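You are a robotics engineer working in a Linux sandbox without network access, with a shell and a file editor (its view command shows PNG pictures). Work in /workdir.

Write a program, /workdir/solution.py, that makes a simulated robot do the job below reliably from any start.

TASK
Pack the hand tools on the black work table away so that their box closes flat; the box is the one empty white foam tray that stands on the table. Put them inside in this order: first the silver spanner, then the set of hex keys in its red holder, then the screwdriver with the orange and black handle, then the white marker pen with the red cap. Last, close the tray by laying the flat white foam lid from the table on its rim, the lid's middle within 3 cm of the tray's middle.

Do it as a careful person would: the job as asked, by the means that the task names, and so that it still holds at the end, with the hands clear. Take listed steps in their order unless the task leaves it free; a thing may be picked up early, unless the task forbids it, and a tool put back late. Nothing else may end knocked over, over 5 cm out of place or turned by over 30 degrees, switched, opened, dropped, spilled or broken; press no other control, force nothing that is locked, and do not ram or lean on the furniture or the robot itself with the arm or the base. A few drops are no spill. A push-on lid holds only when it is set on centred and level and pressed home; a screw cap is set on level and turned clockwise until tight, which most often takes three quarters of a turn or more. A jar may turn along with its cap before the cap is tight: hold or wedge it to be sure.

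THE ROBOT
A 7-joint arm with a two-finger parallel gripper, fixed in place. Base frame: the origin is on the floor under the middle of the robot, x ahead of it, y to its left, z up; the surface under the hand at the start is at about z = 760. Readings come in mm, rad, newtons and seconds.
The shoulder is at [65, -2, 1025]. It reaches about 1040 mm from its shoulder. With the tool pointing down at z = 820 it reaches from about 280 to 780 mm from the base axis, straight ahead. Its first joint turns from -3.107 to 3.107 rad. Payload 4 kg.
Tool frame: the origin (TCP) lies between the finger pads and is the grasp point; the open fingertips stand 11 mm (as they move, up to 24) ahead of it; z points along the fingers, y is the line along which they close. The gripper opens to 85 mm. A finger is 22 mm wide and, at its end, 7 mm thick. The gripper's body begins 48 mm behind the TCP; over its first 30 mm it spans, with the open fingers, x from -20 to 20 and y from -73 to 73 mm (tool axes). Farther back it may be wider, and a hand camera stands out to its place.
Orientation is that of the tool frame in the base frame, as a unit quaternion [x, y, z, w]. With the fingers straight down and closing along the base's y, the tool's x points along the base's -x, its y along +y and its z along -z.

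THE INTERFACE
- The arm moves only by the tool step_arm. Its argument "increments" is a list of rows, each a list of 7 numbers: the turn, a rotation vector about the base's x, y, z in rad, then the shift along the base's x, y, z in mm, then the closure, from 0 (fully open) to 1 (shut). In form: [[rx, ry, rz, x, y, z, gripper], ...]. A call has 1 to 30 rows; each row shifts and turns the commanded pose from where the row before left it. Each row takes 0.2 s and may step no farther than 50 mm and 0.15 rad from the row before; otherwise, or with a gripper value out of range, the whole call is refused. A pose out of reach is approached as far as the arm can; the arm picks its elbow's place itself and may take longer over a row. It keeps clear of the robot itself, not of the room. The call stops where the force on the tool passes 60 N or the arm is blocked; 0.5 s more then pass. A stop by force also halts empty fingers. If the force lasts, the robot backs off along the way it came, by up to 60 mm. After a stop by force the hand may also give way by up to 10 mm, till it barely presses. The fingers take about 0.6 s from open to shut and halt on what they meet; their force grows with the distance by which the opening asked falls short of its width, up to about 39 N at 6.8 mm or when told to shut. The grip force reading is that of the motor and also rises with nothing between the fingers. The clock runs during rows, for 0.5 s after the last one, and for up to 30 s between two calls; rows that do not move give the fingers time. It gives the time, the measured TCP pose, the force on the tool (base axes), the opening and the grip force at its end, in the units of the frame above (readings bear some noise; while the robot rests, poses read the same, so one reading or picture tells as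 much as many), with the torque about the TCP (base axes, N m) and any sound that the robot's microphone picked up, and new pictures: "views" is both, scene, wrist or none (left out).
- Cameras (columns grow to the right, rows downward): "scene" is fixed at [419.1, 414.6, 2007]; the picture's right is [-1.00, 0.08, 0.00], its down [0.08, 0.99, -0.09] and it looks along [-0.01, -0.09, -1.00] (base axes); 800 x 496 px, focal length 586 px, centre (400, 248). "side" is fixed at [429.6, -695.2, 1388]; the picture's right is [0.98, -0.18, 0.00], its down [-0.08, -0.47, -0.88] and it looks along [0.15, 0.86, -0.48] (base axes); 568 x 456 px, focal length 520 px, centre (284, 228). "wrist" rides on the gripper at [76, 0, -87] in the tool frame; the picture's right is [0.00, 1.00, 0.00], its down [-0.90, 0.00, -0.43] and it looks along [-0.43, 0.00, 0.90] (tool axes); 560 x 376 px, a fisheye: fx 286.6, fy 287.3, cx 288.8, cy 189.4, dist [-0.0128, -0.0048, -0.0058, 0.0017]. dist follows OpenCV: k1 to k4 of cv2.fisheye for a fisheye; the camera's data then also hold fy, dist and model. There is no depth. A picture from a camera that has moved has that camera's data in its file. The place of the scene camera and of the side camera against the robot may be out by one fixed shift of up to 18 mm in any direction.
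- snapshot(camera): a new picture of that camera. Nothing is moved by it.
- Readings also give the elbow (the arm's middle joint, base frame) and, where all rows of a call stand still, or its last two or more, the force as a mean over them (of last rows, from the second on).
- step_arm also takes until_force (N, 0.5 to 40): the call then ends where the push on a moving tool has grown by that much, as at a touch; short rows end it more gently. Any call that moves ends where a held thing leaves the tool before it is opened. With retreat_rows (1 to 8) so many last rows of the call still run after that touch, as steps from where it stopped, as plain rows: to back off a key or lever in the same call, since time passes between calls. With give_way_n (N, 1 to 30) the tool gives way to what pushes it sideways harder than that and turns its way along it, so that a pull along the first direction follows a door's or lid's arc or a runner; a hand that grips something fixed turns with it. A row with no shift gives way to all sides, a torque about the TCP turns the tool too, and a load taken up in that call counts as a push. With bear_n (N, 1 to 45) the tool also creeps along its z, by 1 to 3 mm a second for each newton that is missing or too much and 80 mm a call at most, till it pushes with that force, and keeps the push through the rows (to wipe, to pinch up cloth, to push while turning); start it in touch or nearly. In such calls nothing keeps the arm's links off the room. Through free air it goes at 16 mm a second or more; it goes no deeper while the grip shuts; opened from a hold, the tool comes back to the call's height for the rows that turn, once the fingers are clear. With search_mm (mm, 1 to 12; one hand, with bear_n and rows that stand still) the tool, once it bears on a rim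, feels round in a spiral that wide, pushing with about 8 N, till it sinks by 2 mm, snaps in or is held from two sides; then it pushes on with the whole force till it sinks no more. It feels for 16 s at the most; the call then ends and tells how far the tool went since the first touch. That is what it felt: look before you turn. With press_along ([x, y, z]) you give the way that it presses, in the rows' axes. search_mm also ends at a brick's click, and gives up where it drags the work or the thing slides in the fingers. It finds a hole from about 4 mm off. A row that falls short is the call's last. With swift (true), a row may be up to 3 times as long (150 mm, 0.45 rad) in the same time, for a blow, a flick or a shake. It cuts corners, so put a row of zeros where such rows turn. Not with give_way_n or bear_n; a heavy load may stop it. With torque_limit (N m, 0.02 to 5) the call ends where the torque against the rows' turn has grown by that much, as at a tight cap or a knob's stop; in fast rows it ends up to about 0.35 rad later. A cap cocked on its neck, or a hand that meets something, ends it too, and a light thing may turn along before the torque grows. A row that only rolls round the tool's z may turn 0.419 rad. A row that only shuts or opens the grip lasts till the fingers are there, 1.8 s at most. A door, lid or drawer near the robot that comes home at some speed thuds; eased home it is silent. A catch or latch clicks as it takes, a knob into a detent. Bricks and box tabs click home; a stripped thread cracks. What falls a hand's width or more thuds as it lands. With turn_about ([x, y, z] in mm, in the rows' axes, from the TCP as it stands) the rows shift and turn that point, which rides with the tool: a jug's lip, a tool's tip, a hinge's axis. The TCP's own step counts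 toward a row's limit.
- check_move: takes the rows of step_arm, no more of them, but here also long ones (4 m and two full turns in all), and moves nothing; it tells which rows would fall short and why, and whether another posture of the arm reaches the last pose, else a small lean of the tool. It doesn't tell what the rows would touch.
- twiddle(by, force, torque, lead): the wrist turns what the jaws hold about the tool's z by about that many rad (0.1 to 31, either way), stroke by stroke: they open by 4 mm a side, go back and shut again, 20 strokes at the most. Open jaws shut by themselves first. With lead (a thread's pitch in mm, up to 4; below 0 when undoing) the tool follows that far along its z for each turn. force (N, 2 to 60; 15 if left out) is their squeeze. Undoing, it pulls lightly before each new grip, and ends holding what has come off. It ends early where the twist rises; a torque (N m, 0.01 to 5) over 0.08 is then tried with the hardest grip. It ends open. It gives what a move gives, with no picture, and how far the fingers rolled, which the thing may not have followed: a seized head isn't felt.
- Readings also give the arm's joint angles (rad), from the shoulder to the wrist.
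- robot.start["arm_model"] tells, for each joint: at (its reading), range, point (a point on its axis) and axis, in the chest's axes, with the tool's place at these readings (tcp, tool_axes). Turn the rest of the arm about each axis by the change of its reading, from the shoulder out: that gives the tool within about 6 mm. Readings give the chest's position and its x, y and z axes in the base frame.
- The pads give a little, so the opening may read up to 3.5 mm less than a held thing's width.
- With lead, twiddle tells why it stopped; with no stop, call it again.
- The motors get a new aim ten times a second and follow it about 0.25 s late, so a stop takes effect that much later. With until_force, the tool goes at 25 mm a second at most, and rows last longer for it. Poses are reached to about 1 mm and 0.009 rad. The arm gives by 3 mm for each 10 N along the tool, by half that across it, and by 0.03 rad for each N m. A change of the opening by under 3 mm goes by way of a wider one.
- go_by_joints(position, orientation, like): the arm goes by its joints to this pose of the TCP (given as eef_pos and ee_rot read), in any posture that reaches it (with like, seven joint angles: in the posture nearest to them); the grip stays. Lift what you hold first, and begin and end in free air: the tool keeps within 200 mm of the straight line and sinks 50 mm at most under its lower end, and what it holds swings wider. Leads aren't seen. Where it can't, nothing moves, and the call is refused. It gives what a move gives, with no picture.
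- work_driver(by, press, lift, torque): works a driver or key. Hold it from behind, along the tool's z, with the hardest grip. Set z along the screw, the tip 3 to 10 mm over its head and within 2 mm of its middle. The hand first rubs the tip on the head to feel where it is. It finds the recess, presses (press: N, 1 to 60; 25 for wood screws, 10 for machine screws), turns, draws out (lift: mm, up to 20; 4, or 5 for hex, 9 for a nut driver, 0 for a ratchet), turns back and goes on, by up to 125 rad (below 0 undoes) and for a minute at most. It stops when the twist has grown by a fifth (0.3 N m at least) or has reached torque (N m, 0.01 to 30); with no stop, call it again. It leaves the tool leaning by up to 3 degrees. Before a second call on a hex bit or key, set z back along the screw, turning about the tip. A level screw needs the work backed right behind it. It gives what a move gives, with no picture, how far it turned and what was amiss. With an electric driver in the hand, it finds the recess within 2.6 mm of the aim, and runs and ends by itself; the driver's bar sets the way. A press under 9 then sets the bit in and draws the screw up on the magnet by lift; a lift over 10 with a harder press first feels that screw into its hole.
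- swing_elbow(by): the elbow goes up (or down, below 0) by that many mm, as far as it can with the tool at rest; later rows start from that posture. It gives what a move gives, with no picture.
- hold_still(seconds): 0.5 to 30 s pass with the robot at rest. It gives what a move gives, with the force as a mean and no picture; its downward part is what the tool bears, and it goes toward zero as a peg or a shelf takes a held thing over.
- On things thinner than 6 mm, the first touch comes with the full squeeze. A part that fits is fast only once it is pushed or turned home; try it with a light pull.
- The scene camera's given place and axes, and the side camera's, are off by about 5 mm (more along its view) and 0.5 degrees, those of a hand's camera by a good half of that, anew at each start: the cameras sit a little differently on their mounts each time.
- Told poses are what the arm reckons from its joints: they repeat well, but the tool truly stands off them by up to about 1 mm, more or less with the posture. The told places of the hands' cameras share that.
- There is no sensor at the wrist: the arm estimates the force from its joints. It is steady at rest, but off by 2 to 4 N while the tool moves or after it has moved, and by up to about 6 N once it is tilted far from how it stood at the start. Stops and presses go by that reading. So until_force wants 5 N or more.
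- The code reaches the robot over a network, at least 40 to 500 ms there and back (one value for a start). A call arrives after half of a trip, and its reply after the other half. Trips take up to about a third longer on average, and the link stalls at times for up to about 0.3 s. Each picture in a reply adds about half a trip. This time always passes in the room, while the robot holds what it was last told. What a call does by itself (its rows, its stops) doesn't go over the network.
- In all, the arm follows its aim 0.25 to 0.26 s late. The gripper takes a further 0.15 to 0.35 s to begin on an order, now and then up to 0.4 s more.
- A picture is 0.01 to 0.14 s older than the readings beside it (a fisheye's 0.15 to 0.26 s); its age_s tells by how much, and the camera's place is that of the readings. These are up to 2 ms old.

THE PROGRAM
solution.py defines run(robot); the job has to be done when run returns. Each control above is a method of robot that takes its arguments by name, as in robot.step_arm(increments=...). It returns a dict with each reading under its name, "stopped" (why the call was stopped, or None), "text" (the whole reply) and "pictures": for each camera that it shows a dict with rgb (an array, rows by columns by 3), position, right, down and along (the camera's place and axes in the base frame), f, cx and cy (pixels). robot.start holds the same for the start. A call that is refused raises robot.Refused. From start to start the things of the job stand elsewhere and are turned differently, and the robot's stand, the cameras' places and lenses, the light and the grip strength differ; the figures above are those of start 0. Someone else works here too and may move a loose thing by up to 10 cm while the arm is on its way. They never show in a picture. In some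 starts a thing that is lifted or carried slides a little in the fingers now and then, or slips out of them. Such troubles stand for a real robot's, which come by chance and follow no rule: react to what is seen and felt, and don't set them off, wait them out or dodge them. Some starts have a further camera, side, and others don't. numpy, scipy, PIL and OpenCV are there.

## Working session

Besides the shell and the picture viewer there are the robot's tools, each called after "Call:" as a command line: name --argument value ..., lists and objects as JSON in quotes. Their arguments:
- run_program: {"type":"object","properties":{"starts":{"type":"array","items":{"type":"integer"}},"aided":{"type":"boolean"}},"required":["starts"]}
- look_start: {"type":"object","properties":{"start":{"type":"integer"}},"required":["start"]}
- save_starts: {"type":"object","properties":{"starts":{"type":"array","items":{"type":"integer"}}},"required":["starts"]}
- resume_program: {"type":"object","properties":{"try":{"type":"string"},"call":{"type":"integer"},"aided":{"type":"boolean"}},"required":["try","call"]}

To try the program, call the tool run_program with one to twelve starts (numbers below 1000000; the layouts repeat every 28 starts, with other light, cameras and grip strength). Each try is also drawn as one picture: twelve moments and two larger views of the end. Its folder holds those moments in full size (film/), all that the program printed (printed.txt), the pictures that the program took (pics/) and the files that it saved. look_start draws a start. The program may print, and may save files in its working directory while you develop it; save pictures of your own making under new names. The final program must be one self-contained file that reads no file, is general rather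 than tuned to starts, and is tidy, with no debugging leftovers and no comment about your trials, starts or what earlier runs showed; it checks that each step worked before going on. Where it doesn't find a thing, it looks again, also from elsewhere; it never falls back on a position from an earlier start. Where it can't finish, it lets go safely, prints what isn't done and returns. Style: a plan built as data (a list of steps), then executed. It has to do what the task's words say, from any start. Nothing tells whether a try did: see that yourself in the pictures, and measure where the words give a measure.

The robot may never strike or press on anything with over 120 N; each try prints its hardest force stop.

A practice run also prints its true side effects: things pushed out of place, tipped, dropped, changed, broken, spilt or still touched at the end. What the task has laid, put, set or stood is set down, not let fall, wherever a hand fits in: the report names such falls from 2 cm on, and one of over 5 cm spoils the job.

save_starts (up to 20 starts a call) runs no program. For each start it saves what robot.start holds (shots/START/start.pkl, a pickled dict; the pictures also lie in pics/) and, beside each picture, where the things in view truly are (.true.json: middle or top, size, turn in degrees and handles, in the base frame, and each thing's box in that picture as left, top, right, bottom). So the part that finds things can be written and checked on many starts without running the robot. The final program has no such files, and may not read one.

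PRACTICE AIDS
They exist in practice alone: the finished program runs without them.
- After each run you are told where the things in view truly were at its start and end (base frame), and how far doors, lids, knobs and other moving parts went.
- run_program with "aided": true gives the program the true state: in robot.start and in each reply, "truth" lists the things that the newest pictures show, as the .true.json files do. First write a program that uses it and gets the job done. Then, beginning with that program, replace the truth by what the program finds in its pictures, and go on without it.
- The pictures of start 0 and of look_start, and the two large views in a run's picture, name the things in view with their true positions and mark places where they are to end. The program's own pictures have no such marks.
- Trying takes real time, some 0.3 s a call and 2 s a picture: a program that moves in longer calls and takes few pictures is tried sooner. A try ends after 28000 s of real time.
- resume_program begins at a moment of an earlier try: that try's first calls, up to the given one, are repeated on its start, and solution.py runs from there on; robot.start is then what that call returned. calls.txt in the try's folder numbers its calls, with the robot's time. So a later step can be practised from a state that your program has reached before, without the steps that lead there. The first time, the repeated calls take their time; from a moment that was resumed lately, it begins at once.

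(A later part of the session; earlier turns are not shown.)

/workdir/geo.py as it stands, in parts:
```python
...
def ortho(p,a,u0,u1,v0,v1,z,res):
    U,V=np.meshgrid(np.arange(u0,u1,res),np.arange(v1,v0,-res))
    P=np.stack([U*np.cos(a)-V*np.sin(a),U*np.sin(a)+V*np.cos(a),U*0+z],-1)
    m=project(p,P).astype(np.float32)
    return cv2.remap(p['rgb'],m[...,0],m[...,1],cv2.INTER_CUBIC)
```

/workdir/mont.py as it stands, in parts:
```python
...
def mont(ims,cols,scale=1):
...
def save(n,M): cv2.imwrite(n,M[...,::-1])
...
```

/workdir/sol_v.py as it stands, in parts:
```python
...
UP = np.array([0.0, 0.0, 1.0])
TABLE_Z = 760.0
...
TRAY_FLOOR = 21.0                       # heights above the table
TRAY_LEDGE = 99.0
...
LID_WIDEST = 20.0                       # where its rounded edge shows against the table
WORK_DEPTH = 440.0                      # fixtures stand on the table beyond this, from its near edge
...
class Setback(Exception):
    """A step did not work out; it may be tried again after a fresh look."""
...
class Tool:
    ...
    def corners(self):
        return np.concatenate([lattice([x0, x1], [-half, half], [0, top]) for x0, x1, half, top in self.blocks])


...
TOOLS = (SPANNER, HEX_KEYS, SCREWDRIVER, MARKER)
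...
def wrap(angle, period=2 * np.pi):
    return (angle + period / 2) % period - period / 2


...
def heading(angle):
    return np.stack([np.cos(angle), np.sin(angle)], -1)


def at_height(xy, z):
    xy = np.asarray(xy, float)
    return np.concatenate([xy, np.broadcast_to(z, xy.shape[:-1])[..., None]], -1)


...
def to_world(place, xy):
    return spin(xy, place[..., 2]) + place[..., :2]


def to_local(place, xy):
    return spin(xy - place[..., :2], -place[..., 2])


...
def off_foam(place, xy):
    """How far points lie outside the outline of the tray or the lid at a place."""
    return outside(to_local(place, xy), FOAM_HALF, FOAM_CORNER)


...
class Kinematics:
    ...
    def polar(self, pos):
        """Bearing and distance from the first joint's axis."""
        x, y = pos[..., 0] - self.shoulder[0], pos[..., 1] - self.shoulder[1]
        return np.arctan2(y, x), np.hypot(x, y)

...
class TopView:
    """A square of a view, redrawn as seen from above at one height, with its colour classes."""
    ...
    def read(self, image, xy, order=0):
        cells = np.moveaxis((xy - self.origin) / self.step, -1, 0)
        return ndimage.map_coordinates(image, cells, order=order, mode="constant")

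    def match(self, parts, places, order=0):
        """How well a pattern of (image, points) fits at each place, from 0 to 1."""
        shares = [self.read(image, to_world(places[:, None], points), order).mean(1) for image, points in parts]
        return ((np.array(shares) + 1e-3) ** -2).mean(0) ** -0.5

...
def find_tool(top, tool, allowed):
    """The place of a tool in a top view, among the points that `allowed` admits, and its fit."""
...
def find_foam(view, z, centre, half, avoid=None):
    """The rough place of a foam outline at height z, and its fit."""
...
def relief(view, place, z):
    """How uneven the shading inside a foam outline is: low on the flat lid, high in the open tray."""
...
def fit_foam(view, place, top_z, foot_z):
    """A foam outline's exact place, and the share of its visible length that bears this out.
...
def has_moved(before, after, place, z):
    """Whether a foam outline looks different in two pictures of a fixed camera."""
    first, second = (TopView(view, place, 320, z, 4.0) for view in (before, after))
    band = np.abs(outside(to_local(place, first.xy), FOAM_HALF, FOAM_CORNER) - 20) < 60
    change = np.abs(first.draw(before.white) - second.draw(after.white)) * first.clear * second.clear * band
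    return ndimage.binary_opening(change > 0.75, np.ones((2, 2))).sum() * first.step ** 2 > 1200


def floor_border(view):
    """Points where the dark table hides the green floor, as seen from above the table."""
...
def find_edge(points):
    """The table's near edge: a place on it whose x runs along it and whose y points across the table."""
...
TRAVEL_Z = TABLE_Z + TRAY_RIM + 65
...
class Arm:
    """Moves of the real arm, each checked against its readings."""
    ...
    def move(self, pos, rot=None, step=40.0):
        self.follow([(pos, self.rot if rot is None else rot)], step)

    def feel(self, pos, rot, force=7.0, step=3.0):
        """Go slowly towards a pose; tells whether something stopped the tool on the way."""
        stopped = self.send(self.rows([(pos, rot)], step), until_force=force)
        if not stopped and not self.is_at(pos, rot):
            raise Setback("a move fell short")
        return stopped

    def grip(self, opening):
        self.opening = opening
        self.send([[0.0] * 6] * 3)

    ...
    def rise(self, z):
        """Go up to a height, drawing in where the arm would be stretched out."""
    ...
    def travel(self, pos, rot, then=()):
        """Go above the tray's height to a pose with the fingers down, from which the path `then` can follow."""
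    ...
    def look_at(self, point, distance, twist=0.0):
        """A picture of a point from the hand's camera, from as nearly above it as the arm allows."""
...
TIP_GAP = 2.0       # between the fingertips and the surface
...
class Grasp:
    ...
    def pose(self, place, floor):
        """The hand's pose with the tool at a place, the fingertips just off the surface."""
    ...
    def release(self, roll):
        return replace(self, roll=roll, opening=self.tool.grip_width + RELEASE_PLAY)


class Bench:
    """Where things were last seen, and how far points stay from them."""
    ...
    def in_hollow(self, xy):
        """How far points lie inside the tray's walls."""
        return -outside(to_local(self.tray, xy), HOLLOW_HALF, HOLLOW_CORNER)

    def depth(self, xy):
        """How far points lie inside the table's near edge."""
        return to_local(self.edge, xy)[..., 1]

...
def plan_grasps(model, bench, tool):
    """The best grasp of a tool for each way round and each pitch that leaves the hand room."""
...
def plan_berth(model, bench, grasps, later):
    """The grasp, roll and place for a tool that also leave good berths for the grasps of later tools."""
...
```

View /workdir/v/a.png

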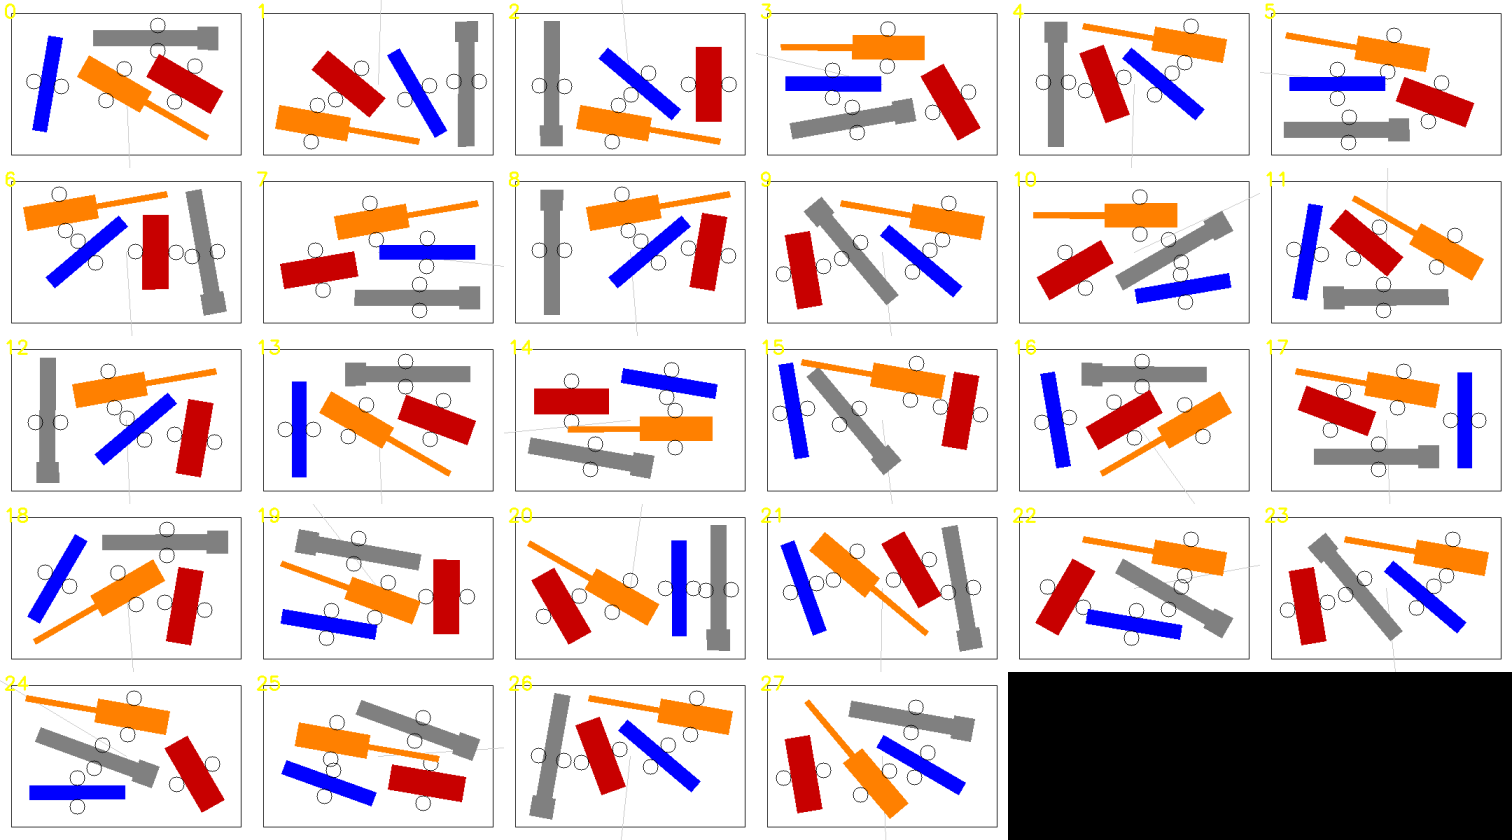

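```bash
cd /workdir && cat > src/g_scout.py <<'E'
# ---------------------------------------------------------------- finding things

TRAY_OUTLINE_Z = TABLE_Z + TRAY_LEDGE, TABLE_Z + 5      # seen from above, seen from the side
LID_OUTLINE_Z = TABLE_Z + LID_WIDEST, TABLE_Z + 3
TRAY_RELIEF = 0.013
GOOD_FIT = 0.7
FAIR_FIT = 0.5


class Scout:
    """Looks for things with the cameras and keeps the bench up to date."""

    def __init__(self, arm, bench):
        self.arm, self.bench = arm, bench
        self.ahead = arm.model.polar(arm.pos)[0]
        self.tray_picture = None

    def spot(self, bearing, radius):
        return at_height(self.arm.model.shoulder[:2] + radius * heading(self.ahead + bearing), TABLE_Z)

    def views(self, radius):
        """The scene camera's picture, and then as many others from elsewhere as are asked for."""
        yield self.arm.view("scene"), self.spot(-0.4, 350)
        for bearing in (0.6, -0.2, -1.0, -1.5, 0.2):
            yield self.arm.look_at(self.spot(bearing, radius), 420), self.spot(bearing, radius)
            yield self.arm.view("scene"), self.spot(-0.4, 350)

    def measure_foam(self, guess, heights):
        """The exact place of the tray or the lid near a guess, by the hand's camera."""
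        for twist in (0.0, 0.5):
            view = self.arm.look_at(at_height(guess[:2], heights[0]), TABLE_Z + 430 - heights[0], twist)
            rough, fit = find_foam(view, heights[0], guess, 170)
            if fit < FAIR_FIT:
                return None
            place, support = fit_foam(view, rough, *heights)
            print("foam", place, fit, support, relief(view, place, heights[0]))  #DEV
            if support > 0.75:
                return place
            guess = rough
        return None

    def locate_foam(self, name, last_seen, heights, hollow):
        if last_seen is not None and (place := self.measure_foam(last_seen, heights)) is not None:
            return place
        for view, centre in self.views(650):
            guess = None
            for _ in range(2):
                guess, fit = find_foam(view, heights[0], centre, 400 if view.on_hand else 750, guess)
                print("guess", name, guess, fit, guess is not None and relief(view, guess, heights[0]))  #DEV
                if fit > FAIR_FIT and (relief(view, guess, heights[0]) > TRAY_RELIEF) == hollow:
                    if (place := self.measure_foam(guess, heights)) is not None:
                        return place
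        raise Setback(f"the {name} is not to be seen")

    def locate_tray(self):
        bench = self.bench
        tray = self.locate_foam("tray", bench.tray, TRAY_OUTLINE_Z, True)
        if bench.tray is not None:
            tray[2] = bench.tray[2] + wrap(tray[2] - bench.tray[2], np.pi)
            for place in bench.tools.values():
                if bench.in_hollow(place[:2]) > 0:
                    place[:] = *to_world(tray, to_local(bench.tray, place[:2])), place[2] + tray[2] - bench.tray[2]
        bench.tray = tray
        self.tray_picture = self.arm.view("scene")

    def locate_lid(self):
        self.bench.lid = self.locate_foam("lid", self.bench.lid, LID_OUTLINE_Z, False)

    def locate_edge(self):
        border = np.empty((0, 2))
        for count, bearing in enumerate((-0.9, -0.2, 0.5, -0.6, 0.1), 1):
            view = self.arm.look_at(self.spot(bearing, 480), 400)
            border = np.concatenate([border, floor_border(view)])
            self.bench.edge = find_edge(border)
            print("edge", self.bench.edge)  #DEV
            if self.bench.edge is not None:
                self.note_tools(view, self.spot(bearing, 480), 380)
                if count >= 3:
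                    return
        raise Setback("the table's edge is not to be seen")

    def tray_has_moved(self):
        return has_moved(self.tray_picture, self.arm.view("scene"), self.bench.tray, TRAY_OUTLINE_Z[0])

    def on_table(self, view, tool, centre, half):
        """The best match for a tool on the table, and its fit."""
        bench = self.bench

        def allowed(xy):
            return (np.abs(bench.depth(xy) - WORK_DEPTH / 2) < WORK_DEPTH / 2 + 30) & (off_foam(bench.tray, xy) > 0)

        top = TopView(view, centre, half, TABLE_Z + tool.height / 2, 1.5 if half < 300 else 2.5)
        return find_tool(top, tool, allowed)

    def on_foam(self, view, tool, centre, half):
        """The best match for a tool in the tray or on the lid, and its fit."""
        bench = self.bench
        top = TopView(view, centre, half, bench.floor(centre) + tool.height / 2, 1.5, on_foam=True)
        return find_tool(top, tool, lambda xy: (bench.in_hollow(xy) > 5) | (off_foam(bench.lid, xy) < -10))

    def note_tools(self, view, centre, half):
        """Note the tools that show clearly on the table; tells which they are."""
        seen = []
        for tool in TOOLS:
            place, fit = self.on_table(view, tool, centre, half)
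            print("  see", tool.name, place, round(fit, 2)) if fit > .45 else 0  #DEV
            if fit > GOOD_FIT:
                self.bench.tools[tool] = place
                seen.append(tool)
        return seen

    def is_near(self, tool, guess):
        point = at_height(guess[:2], TABLE_Z)
        return tool in self.note_tools(self.arm.look_at(point, 290), point, 260)

    def is_on(self, tool, foam):
        """Look for a tool in the tray or on the lid."""
        for twist in (0.0, 0.7):
            view = self.arm.look_at(at_height(foam[:2], TABLE_Z + TRAY_FLOOR), 340, twist)
            place, fit = self.on_foam(view, tool, foam, 250)
            print("  on foam", tool.name, place, round(fit, 2))  #DEV
            if fit > FAIR_FIT:
                self.bench.tools[tool] = place
                return True
        return False

    def locate_tool(self, tool):
        bench = self.bench
        last_seen = bench.tools.pop(tool, None)
        if last_seen is not None and self.is_near(tool, last_seen):
            return
        for view, centre in self.views(520):
            guess, fit = self.on_table(view, tool, centre, 400 if view.on_hand else 750)
            if fit > FAIR_FIT and self.is_near(tool, guess):
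                return
        if not (self.is_on(tool, bench.tray) or self.is_on(tool, bench.lid)):
            raise Setback(f"the {tool.name} is not to be seen")


E
cat > src/h_job.py <<'E'
# ---------------------------------------------------------------- packing the tools

class Packer:
    """Takes the tools from where they lie and sets them down in the tray."""

    def __init__(self, arm, bench, scout):
        self.arm, self.bench, self.scout = arm, bench, scout
        self.held = None

    def plan(self, grasps, tool):
        model, bench = self.arm.model, self.bench
        later = [plan_grasps(model, bench, other) for other in TOOLS[TOOLS.index(tool) + 1:] if other in bench.tools]
        return plan_berth(model, bench, grasps, later)

    def pack(self, tool):
        if self.scout.tray_has_moved():
            self.scout.locate_tray()
        self.scout.locate_tool(tool)
        grasp, roll, berth = self.plan(plan_grasps(self.arm.model, self.bench, tool), tool)
        print("PLAN", tool.name, grasp.x, np.degrees([grasp.flip, grasp.pitch, grasp.roll, roll]), grasp.opening, berth)  #DEV
        self.pick(grasp)
        for _ in range(4):
            self.carry(grasp.release(roll), berth)
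            if not self.scout.tray_has_moved() and self.set_down(grasp.release(roll), berth):
                return
            self.scout.locate_tray()
            _, roll, berth = self.plan([grasp], tool)
        raise Setback("there is no room for it in the tray")

    def check_hold(self):
        if self.arm.width < 0.4 * self.held.tool.grip_width:
            name, self.held, self.arm.load = self.held.tool.name, None, None
            raise Setback(f"the {name} is not between the fingers")

    def pick(self, grasp):
        arm, bench, tool = self.arm, self.bench, grasp.tool
        expected = bench.tools[tool]
        floor = bench.floor(expected)
        pos, rot = grasp.pose(expected, floor)
        hover = pos - 70 * rot[:, 2]
        arm.opening = grasp.opening
        arm.travel(at_height(hover[:2], TRAVEL_Z), rot, [(hover, rot), (pos, rot)])
        arm.move(hover, rot, 25)

        find = self.scout.on_table if floor == TABLE_Z else self.scout.on_foam
        place, fit = find(arm.view("wrist"), tool, expected, 150)
        print("  hover", place, fit)  #DEV
        if fit < FAIR_FIT or np.linalg.norm(place[:2] - expected[:2]) > 12 or abs(wrap(place[2] - expected[2], np.pi)) > 0.15:
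            raise Setback(f"the {tool.name} is no longer where it was")
        place[2] = expected[2] + wrap(place[2] - expected[2], np.pi)
        pos, rot = grasp.pose(place, floor)
        arm.move(pos - (tool.height + 15) * rot[:, 2], rot)
        if arm.feel(pos, rot):
            if arm.pos[2] > pos[2] + 5:
                raise Setback("the fingers met something on the way down")
            arm.move(arm.pos + TIP_GAP * UP)

        arm.grip(0.0)
        self.held = grasp
        arm.load = (at_height(to_world(place, tool.corners[:, :2]), floor + tool.corners[:, 2]) - pos) @ rot
        self.check_hold()
        arm.move(arm.pos - 35 * rot[:, 2], rot, 12)
        self.check_hold()
        arm.rise(TRAVEL_Z)
        self.check_hold()

    def carry(self, grasp, place):
        pos, rot = grasp.pose(place, self.bench.floor(place))
        self.arm.travel(at_height(pos[:2], TRAVEL_Z), rot, [(pos, rot)])
        self.check_hold()

    def set_down(self, grasp, place, leeway=14.0):
        """Lower the held tool till it is borne and let it go; tells whether it got far enough down."""
        arm = self.arm
        pos, rot = grasp.pose(place, self.bench.floor(place))
        touched = arm.feel(pos, rot, step=5.0)
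        self.check_hold()
        if arm.pos[2] > pos[2] + leeway:
            return False
        if touched:
            arm.move(arm.pos + UP)
        arm.grip(max(grasp.opening, arm.width + 10))
        self.held = arm.load = None
        self.bench.tools[grasp.tool] = place.copy()
        arm.move(arm.pos - 35 * rot[:, 2], rot, 12)
        arm.rise(TRAVEL_Z)
        return True

    def is_packed(self, tool):
        return self.scout.is_on(tool, self.bench.tray) or True

    def let_go(self):
        """Put a held tool back where it was taken from."""
        if self.held is not None:
            place = self.bench.tools[self.held.tool]
            self.carry(self.held, place)
            self.set_down(self.held, place, np.inf)


E
cat > src/j_run.py <<'E'
# ---------------------------------------------------------------- the plan

@dataclass(frozen=True)
class Step:
    goal: str
    act: Callable
    check: Callable = lambda: True
    tries: int = 3


def run(robot):
    arm, bench = Arm(robot), Bench()
    scout = Scout(arm, bench)
    packer = Packer(arm, bench, scout)
    plan = [Step("find the tray", scout.locate_tray), Step("find the lid", scout.locate_lid),
            Step("find the table's edge", scout.locate_edge),
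            *(Step(f"put the {tool.name} into the tray", partial(packer.pack, tool), partial(packer.is_packed, tool), 4)
              for tool in TOOLS)]
    for step in plan:
        print("STEP", step.goal)
        for _ in range(step.tries):
            try:
                packer.let_go()
                step.act()
                if step.check():
                    break
            except (Setback, robot.Refused) as setback:
                print("SETBACK", setback)
        else:
            return
E
cat > mk.sh <<'E'
#!/bin/bash
# ./mk.sh dev | final
cd /workdir
cat src/[a-y]_*.py > sol_v.py
if [ "$1" = final ]; then grep -v '#DEV' sol_v.py > solution.py; else cat sol_v.py src/z_dev.py > solution.py; fi
python3 -c "import ast;ast.parse(open('solution.py').read())"
E
chmod +x mk.sh; ./mk.sh; python3 --version
```

```text
Python 3.13.15
```

Call:
run_program --starts '[0,24]' --aided true

```text
start 0: the program ran to its end; ended at 175 s after 106 calls; force stops 0; side effects: none; picture: runs/007_start0/film.png
truly, at the start (base frame, mm): spanner middle [138.0, 565.0, 764.0], turned -134.0 degrees; tray near top [530.0, 573.0, 781.0], turned -45.0 degrees; hex key set middle [257.0, 354.0, 774.0], turned -151.0 degrees; cross screwdriver middle [430.0, 311.0, 775.0], turned -118.0 degrees; marker pen middle [558.0, 205.0, 769.0], turned -30.0 degrees; foam lid middle [700.0, -52.0, 773.0], turned -45.0 degrees; rim of the white tray top [530.0, 573.0, 870.0], turned -44.0 degrees; white tray middle [530.0, 573.0, 815.0], turned -45.0 degrees
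truly, at the end (base frame, mm): spanner middle [607.0, 588.0, 785.0], turned -44.0 degrees; tray near top [530.0, 573.0, 781.0], turned -45.0 degrees; hex key set middle [503.0, 583.0, 795.0], turned 175.0 degrees; cross screwdriver middle [544.0, 524.0, 796.0], turned 164.0 degrees; marker pen middle [451.0, 647.0, 790.0], turned 35.0 degrees; foam lid middle [700.0, -52.0, 773.0], turned -45.0 degrees; rim of the white tray top [530.0, 573.0, 870.0], turned -44.0 degrees; white tray middle [530.0, 573.0, 815.0], turned -45.0 degrees; memory stick middle [461.0, 872.0, 764.0], turned -25.0 degrees; wiping cloth middle [300.0, 849.0, 761.0], its own corners [[171.0, 853.0, 761.0], [293.0, 723.0, 761.0], [423.0, 844.0, 761.0], [302.0, 973.0, 761.0]], 100% lying open
truly, parts that move: spray bottle trigger turns from 0 (shut) to 20 (open) degrees: -0 at the start, -0 to -0 on the way, -0 at the end; emergency stop slides from 0 (shut) to 8 (open) mm: 0 at the start, 0 to 0 on the way, 0 at the end; feed direction switch turns from 0 (shut) to 60 (open) degrees: 0 at the start, 0 to 0 on the way, 0 at the end

start 24: the program ran to its end; ended at 178 s after 106 calls; force stops 0; side effects: none; picture: runs/007_start24/film.png
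truly, at the start (base frame, mm): spanner middle [138.0, 490.0, 764.0], turned 142.0 degrees; tray near top [673.0, 546.0, 781.0], turned 70.0 degrees; hex key set middle [288.0, 567.0, 774.0], turned 121.0 degrees; cross screwdriver middle [496.0, 328.0, 775.0], turned -50.0 degrees; marker pen middle [476.0, 125.0, 769.0], turned 117.0 degrees; foam lid middle [867.0, 117.0, 773.0], turned -45.0 degrees; rim of the white tray top [673.0, 546.0, 870.0], turned 72.0 degrees
truly, at the end (base frame, mm): spanner middle [702.0, 478.0, 785.0], turned 70.0 degrees; tray near top [673.0, 546.0, 781.0], turned 70.0 degrees; hex key set middle [717.0, 627.0, 795.0], turned 11.0 degrees; cross screwdriver middle [621.0, 592.0, 796.0], turned 71.0 degrees; marker pen middle [660.0, 509.0, 790.0], turned -119.0 degrees; foam lid middle [867.0, 117.0, 773.0], turned -45.0 degrees; rim of the white tray top [673.0, 546.0, 870.0], turned 72.0 degrees; white tray middle [673.0, 546.0, 815.0], turned 70.0 degrees
truly, parts that move: spray bottle trigger turns from 0 (shut) to 20 (open) degrees: -0 at the start, -0 to -0 on the way, -0 at the end; emergency stop slides from 0 (shut) to 8 (open) mm: 0 at the start, 0 to 0 on the way, 0 at the end; right feed button slides from 0 (shut) to 4 (open) mm: -0 at the start, -0 to -0 on the way, -0 at the end; feed direction switch turns from 0 (shut) to 60 (open) degrees: 0 at the start, 0 to 0 on the way, 0 at the end; dark guide wheel turns from 0 (shut) to 360 (open) degrees: 0 at the start, 0 to 0 on the way, 0 at the end; left feed button slides from 0 (shut) to 4 (open) mm: -0 at the start, -0 to -0 on the way, -0 at the end
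```

```bash
cd /workdir && cut -c1-150 runs/007_start24/log.txt | sed 's/ q .*[0-9]\.[0-9] / /' | head -120; grep -h "on foam\|hover" runs/007*/log.txt
cat > vl.py <<'E'
# montage of the wrist views that precede log lines matching a pattern
import sys,re,glob;from vw import views;from mont import *
ims=[]
for d in sorted(glob.glob('runs/'+sys.argv[1])):
    V={n:(c,p) for n,c,p,r,T in views(d)};n=None;done=set()
    for l in open(d+'/log.txt'):
        m=re.match(r'\s+(\d+) snap',l)
        if m:n=int(m[1])
        if re.search(sys.argv[2],l) and n not in done:
            done.add(n);c,p=V[n];ims.append(lab(p['rgb'] if c=='wrist' else cv2.resize(p['rgb'],(560,347),interpolation=cv2.INTER_AREA),d.split('start')[1]+':'+str(n)))
ims=ims[:20]
save('v/a.png',mont(ims,min(len(ims),3) if len(ims)<7 else 4,.85 if len(ims)<7 else .65))
E
python3 vl.py '007*' 'on foam'
```

```text
      TRUE spanner [138, 490, 764, 142, 1]
      TRUE hex key set [288, 567, 774, 121, 0]
      TRUE cross screwd [496, 328, 775, -50, 0]
      TRUE marker pen [476, 125, 769, 117, 0]
      TRUE foam lid [867, 117, 773, -45, 0]
      TRUE rim of the w [673, 546, 870, 72, 0]
STEP find the tray
   1 snap scene
guess tray [666.79 541.1    1.23] 0.99724936 0.03993775323033333
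   2 step 26  6.2 [610.4, 490.9, 1076.7] F [0, -1, 0] w 85.2 0 
   3 step 1  7.0 [610.0, 490.9, 1076.6] F [-1, 0, 1] w 85.2 0 
   4 snap wrist
foam [673.02 548.02   1.23] 0.9043479 0.9571428571428572 0.04072284325957298
   5 snap scene
STEP find the lid
   6 snap scene
guess lid [858.79 118.1    2.36] 1.0008484 0.004720091354101896
   7 step 13  11.1 [784.8, 106.9, 1077.8] F [0, 0, 0] w 85.2 0 
   8 step 1  11.8 [784.7, 107.1, 1077.7] F [0, 0, 0] w 85.2 0 
   9 snap wrist
foam [868.52 119.07   2.36] 0.9854836 1.0 0.005036478396505117
STEP find the table's edge
   10 step 14  15.6 [451.9, -190.2, 1054.1] F [-1, 1, 0] w 85.2 0 
   11 step 1  16.4 [452.8, -189.8, 1054.1] F [0, 1, -1] w 85.2 0 
   12 snap wrist
edge None
   13 step 10  19.4 [481.8, 106.9, 1054.3] F [-1, 0, -1] w 85.2 0 
   14 step 1  20.2 [481.8, 106.9, 1054.3] F [-1, 0, -1] w 85.2 0 
   15 snap wrist
edge [280.53 285.47  -0.78]
  see spanner [805.44   3.83   5.59] 0.6
  see screwdriver [492.44 329.15   5.4 ] 0.94
  see marker pen [474.66 128.46   2.04] 0.99
   16 step 10  24.1 [314.8, 355.0, 1054.1] F [0, -1, -1] w 85.2 0 
   17 step 1  24.8 [314.7, 354.3, 1054.1] F [0, 0, -1] w 85.2 0 
   18 snap wrist
edge [284.39 284.39  -0.78]
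  see spanner [136.2  490.77   2.48] 0.94
  see hex key set [285.58 567.02   2.12] 0.99
  see screwdriver [494.08 327.95   5.42] 0.95
  see marker pen [474.17 127.91   2.04] 0.98
STEP put the spanner into the tray
   19 snap scene
   20 step 8  28.3 [129.2, 445.8, 943.8] F [0, -1, 0] w 85.2 0 
      TRUE sponge [251, 746, 776, 0, 0]
      TRUE spray bottle [148, 884, 895, -135, 0]
   21 step 1  29.0 [129.3, 445.9, 944.6] F [0, -1, -1] w 85.2 0 
   22 snap wrist
  see spanner [135.7  491.4    2.49] 0.94
  see hex key set [281.2  563.4    5.26] 0.95
  see marker pen [265.63 652.88   5.14] 0.47
PLAN spanner 3.0 [  0.  10.   0. -20.] 46.0 [703.47 477.93   1.23]
   23 step 11  35.0 [145.9, 484.3, 934.6] F [-1, 0, 0] w 46.5 0 
      TRUE spray bottle [174, 910, 985, 0, 0]
   24 step 4  36.5 [146.8, 483.2, 856.8] F [-1, 0, 0] w 46.5 0 
      TRUE wiping cloth [371, 849, 761, 0, 0]
   25 step 1  37.3 [147.0, 483.1, 857.0] F [-1, 0, 0] w 46.5 0 
   26 snap wrist
  hover [137.2  489.52   2.49] 0.85814995
   27 step 2  38.5 [141.0, 486.2, 810.3] F [-1, 0, 0] w 46.5 0 
   28 step 8 uf 40.6 [137.9, 487.8, 788.1] F [0, 0, 0] w 46.5 0 
   29 step 3  42.4 [137.6, 488.5, 788.5] F [-2, 0, 0] w 13.5 37 
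      TRUE spanner [136, 489, 764, 142, 1]
   30 step 3  43.6 [142.8, 484.8, 823.6] F [0, -1, -1] w 13.5 37 
      TRUE spanner [142, 485, 799, 142, 1]
   31 step 3  44.7 [142.9, 484.8, 934.3] F [-1, -2, -2] w 13.5 36 
      TRUE spanner [142, 485, 910, 142, 1]
   32 step 17  49.5 [692.5, 480.2, 934.7] F [0, 0, -2] w 13.5 36 
      TRUE spanner [700, 478, 911, 70, 20]
   33 snap scene
   34 step 25 uf 55.2 [692.9, 480.2, 814.4] F [1, 0, 0] w 13.5 37 
      TRUE spanner [701, 478, 791, 70, 20]
      TRUE memory stick [532, 872, 764, -25, 90]
   35 step 3  57.3 [692.9, 480.1, 814.2] F [0, -1, 0] w 30.5 0 
      TRUE spanner [702, 478, 785, 70, 1]
   36 step 3  58.5 [679.5, 478.0, 846.2] F [0, 0, -1] w 30.5 0 
   37 step 3  59.8 [678.9, 477.9, 935.1] F [-1, 0, -1] w 30.5 0 
   38 step 9  62.2 [622.2, 502.2, 1009.8] F [0, -1, -1] w 84.8 0 
   39 step 1  63.0 [622.3, 502.3, 1009.9] F [-1, -1, -1] w 84.8 0 
   40 snap wrist
  on foam spanner [701.27 486.64   1.22] 0.75
STEP put the hex key set into the tray
   41 snap scene
   42 step 12  66.4 [264.9, 521.4, 945.3] F [-1, 0, 0] w 84.8 0 
   43 step 1  67.2 [264.8, 521.4, 945.4] F [-1, 0, 0] w 84.8 0 
   44 snap wrist
  see spanner [137.83 365.27   2.54] 0.52
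  see hex key set [285.95 567.02   2.11] 1.0
  see screwdriver [411.74 395.21   2.56] 0.58
PLAN hex key set 0.0 [ 0. 40.  0. 20.] 68.0 [730.09 631.82   6.47]
   45 step 12  72.6 [314.5, 519.6, 934.5] F [-1, 0, -1] w 68.0 0 
   46 step 4  73.9 [313.7, 520.1, 840.1] F [0, -1, 0] w 68.0 0 
   47 step 1  74.7 [314.1, 519.7, 840.4] F [0, -1, -1] w 68.0 0 
   48 snap wrist
  hover [284.83 568.9    5.26] 0.99280345
   49 step 1  75.9 [305.6, 536.4, 818.9] F [0, -2, 0] w 68.0 0 
   50 step 15 uf 79.5 [289.2, 560.6, 785.7] F [0, -2, 0] w 68.0 0 
   51 step 3  81.3 [290.4, 560.8, 785.8] F [0, -2, -1] w 36.0 37 
   52 step 3  82.4 [301.7, 541.1, 813.3] F [0, -2, -2] w 36.0 36 
      TRUE hex key set [298, 546, 801, 122, 1]
   53 step 4  83.8 [301.9, 540.7, 935.0] F [-1, 0, -3] w 36.0 36 
      TRUE hex key set [299, 546, 923, 122, 1]
   54 step 25  89.4 [713.0, 621.5, 933.4] F [-1, 0, -2] w 36.0 37 
      TRUE hex key set [719, 626, 922, 11, 20]
      TRUE emergency st [644, 961, 868, 0, 0]
      TRUE right feed b [591, 995, 839, 0, 0]
      TRUE feed directi [705, 1023, 843, 0, 0]
      TRUE dark guide w [1064, 874, 981, 0, 0]
      TRUE left feed bu [556, 1030, 839, 0, 0]
   55 snap scene
   56 step 24 uf 94.9 [713.0, 621.4, 815.9] F [0, 0, -2] w 36.0 36 
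      TRUE hex key set [719, 626, 805, 11, 20]
   57 step 3  96.7 [713.0, 621.2, 816.7] F [0, 0, 0] w 52.5 0 
      TRUE hex key set [717, 627, 795, 11, 0]
   58 step 3  98.0 [692.6, 608.6, 841.7] F [0, -1, 0] w 52.5 0 
   59 step 3  99.3 [693.2, 608.5, 935.7] F [0, -1, 0] w 52.5 0 
   60 step 13  102.5 [621.4, 501.3, 1009.8] F [1, 0, -1] w 85.2 0 
   61 step 1  103.3 [621.5, 501.5, 1009.3] F [-1, 0, 0] w 85.2 0 
   62 snap wrist
  on foam hex key set [717.39 629.52   0.2 ] 0.99
  hover [137.81 566.07   3.93] 0.9069682
  on foam spanner [600.9  595.13   2.36] 0.79
  hover [256.18 353.69   3.67] 0.95407057
  on foam hex key set [502.28 583.5    6.2 ] 1.0
  hover [430.22 310.65   4.22] 0.85874915
  on foam screwdriver [549.54 522.79   2.84] 0.94
  hover [560.19 204.7    5.74] 0.98788416
  on foam marker pen [520.77 700.56   3.77] 0.96
  hover [137.2  489.52   2.49] 0.85814995
  on foam spanner [701.27 486.64   1.22] 0.75
  hover [284.83 568.9    5.26] 0.99280345
  on foam hex key set [717.39 629.52   0.2 ] 0.99
  hover [496.22 329.02   5.4 ] 0.88981295
  on foam screwdriver [622.31 593.67   1.23] 0.92
  hover [475.35 127.93   2.04] 0.9867429
  on foam marker pen [617.52 435.05   1.05] 0.98
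```

View /workdir/v/a.png

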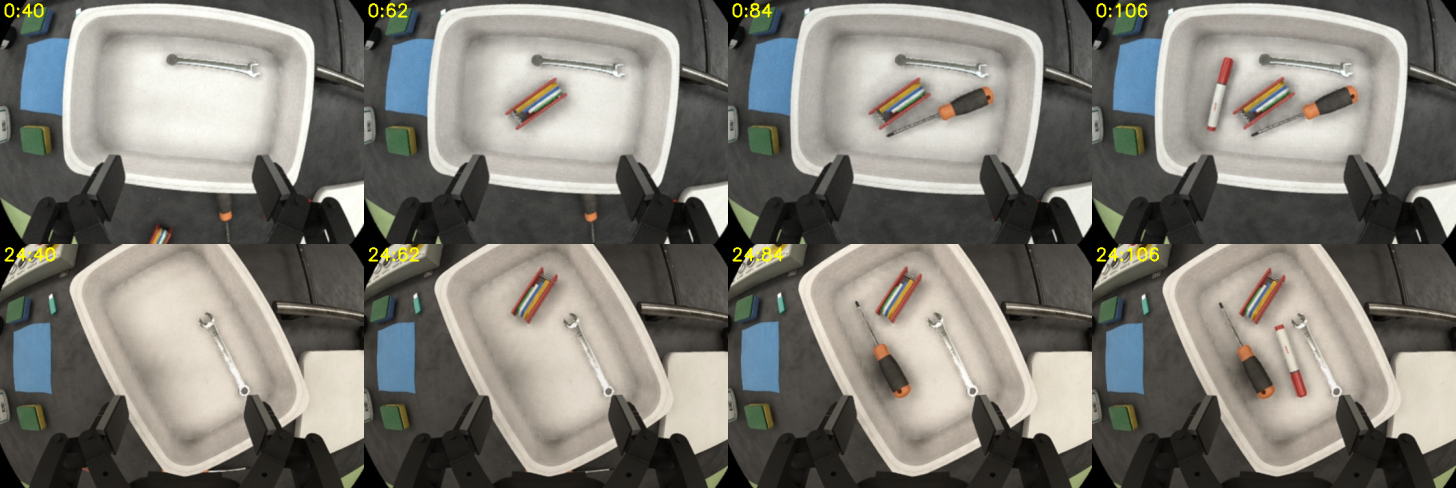

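```bash
cd /workdir && cat > t3.py <<'E'
from sol_v import *;from vw import views;from geo import ortho;from mont import *
V={n:p for n,c,p,r,T in views('runs/007_start24')}
ims=[]
for z in (800,830,860,890):
    a=[ortho(V[n],-np.pi/4,150,900,750,1150,z,1.2) for n in (4,9,6)]
    ims.append(lab(np.clip(np.dstack([x.mean(2) for x in a])*1.5,0,255).astype(np.uint8),z))
save('v/a.png',mont(ims,2))
E
python3 t3.py
```

```text
(no output)
```

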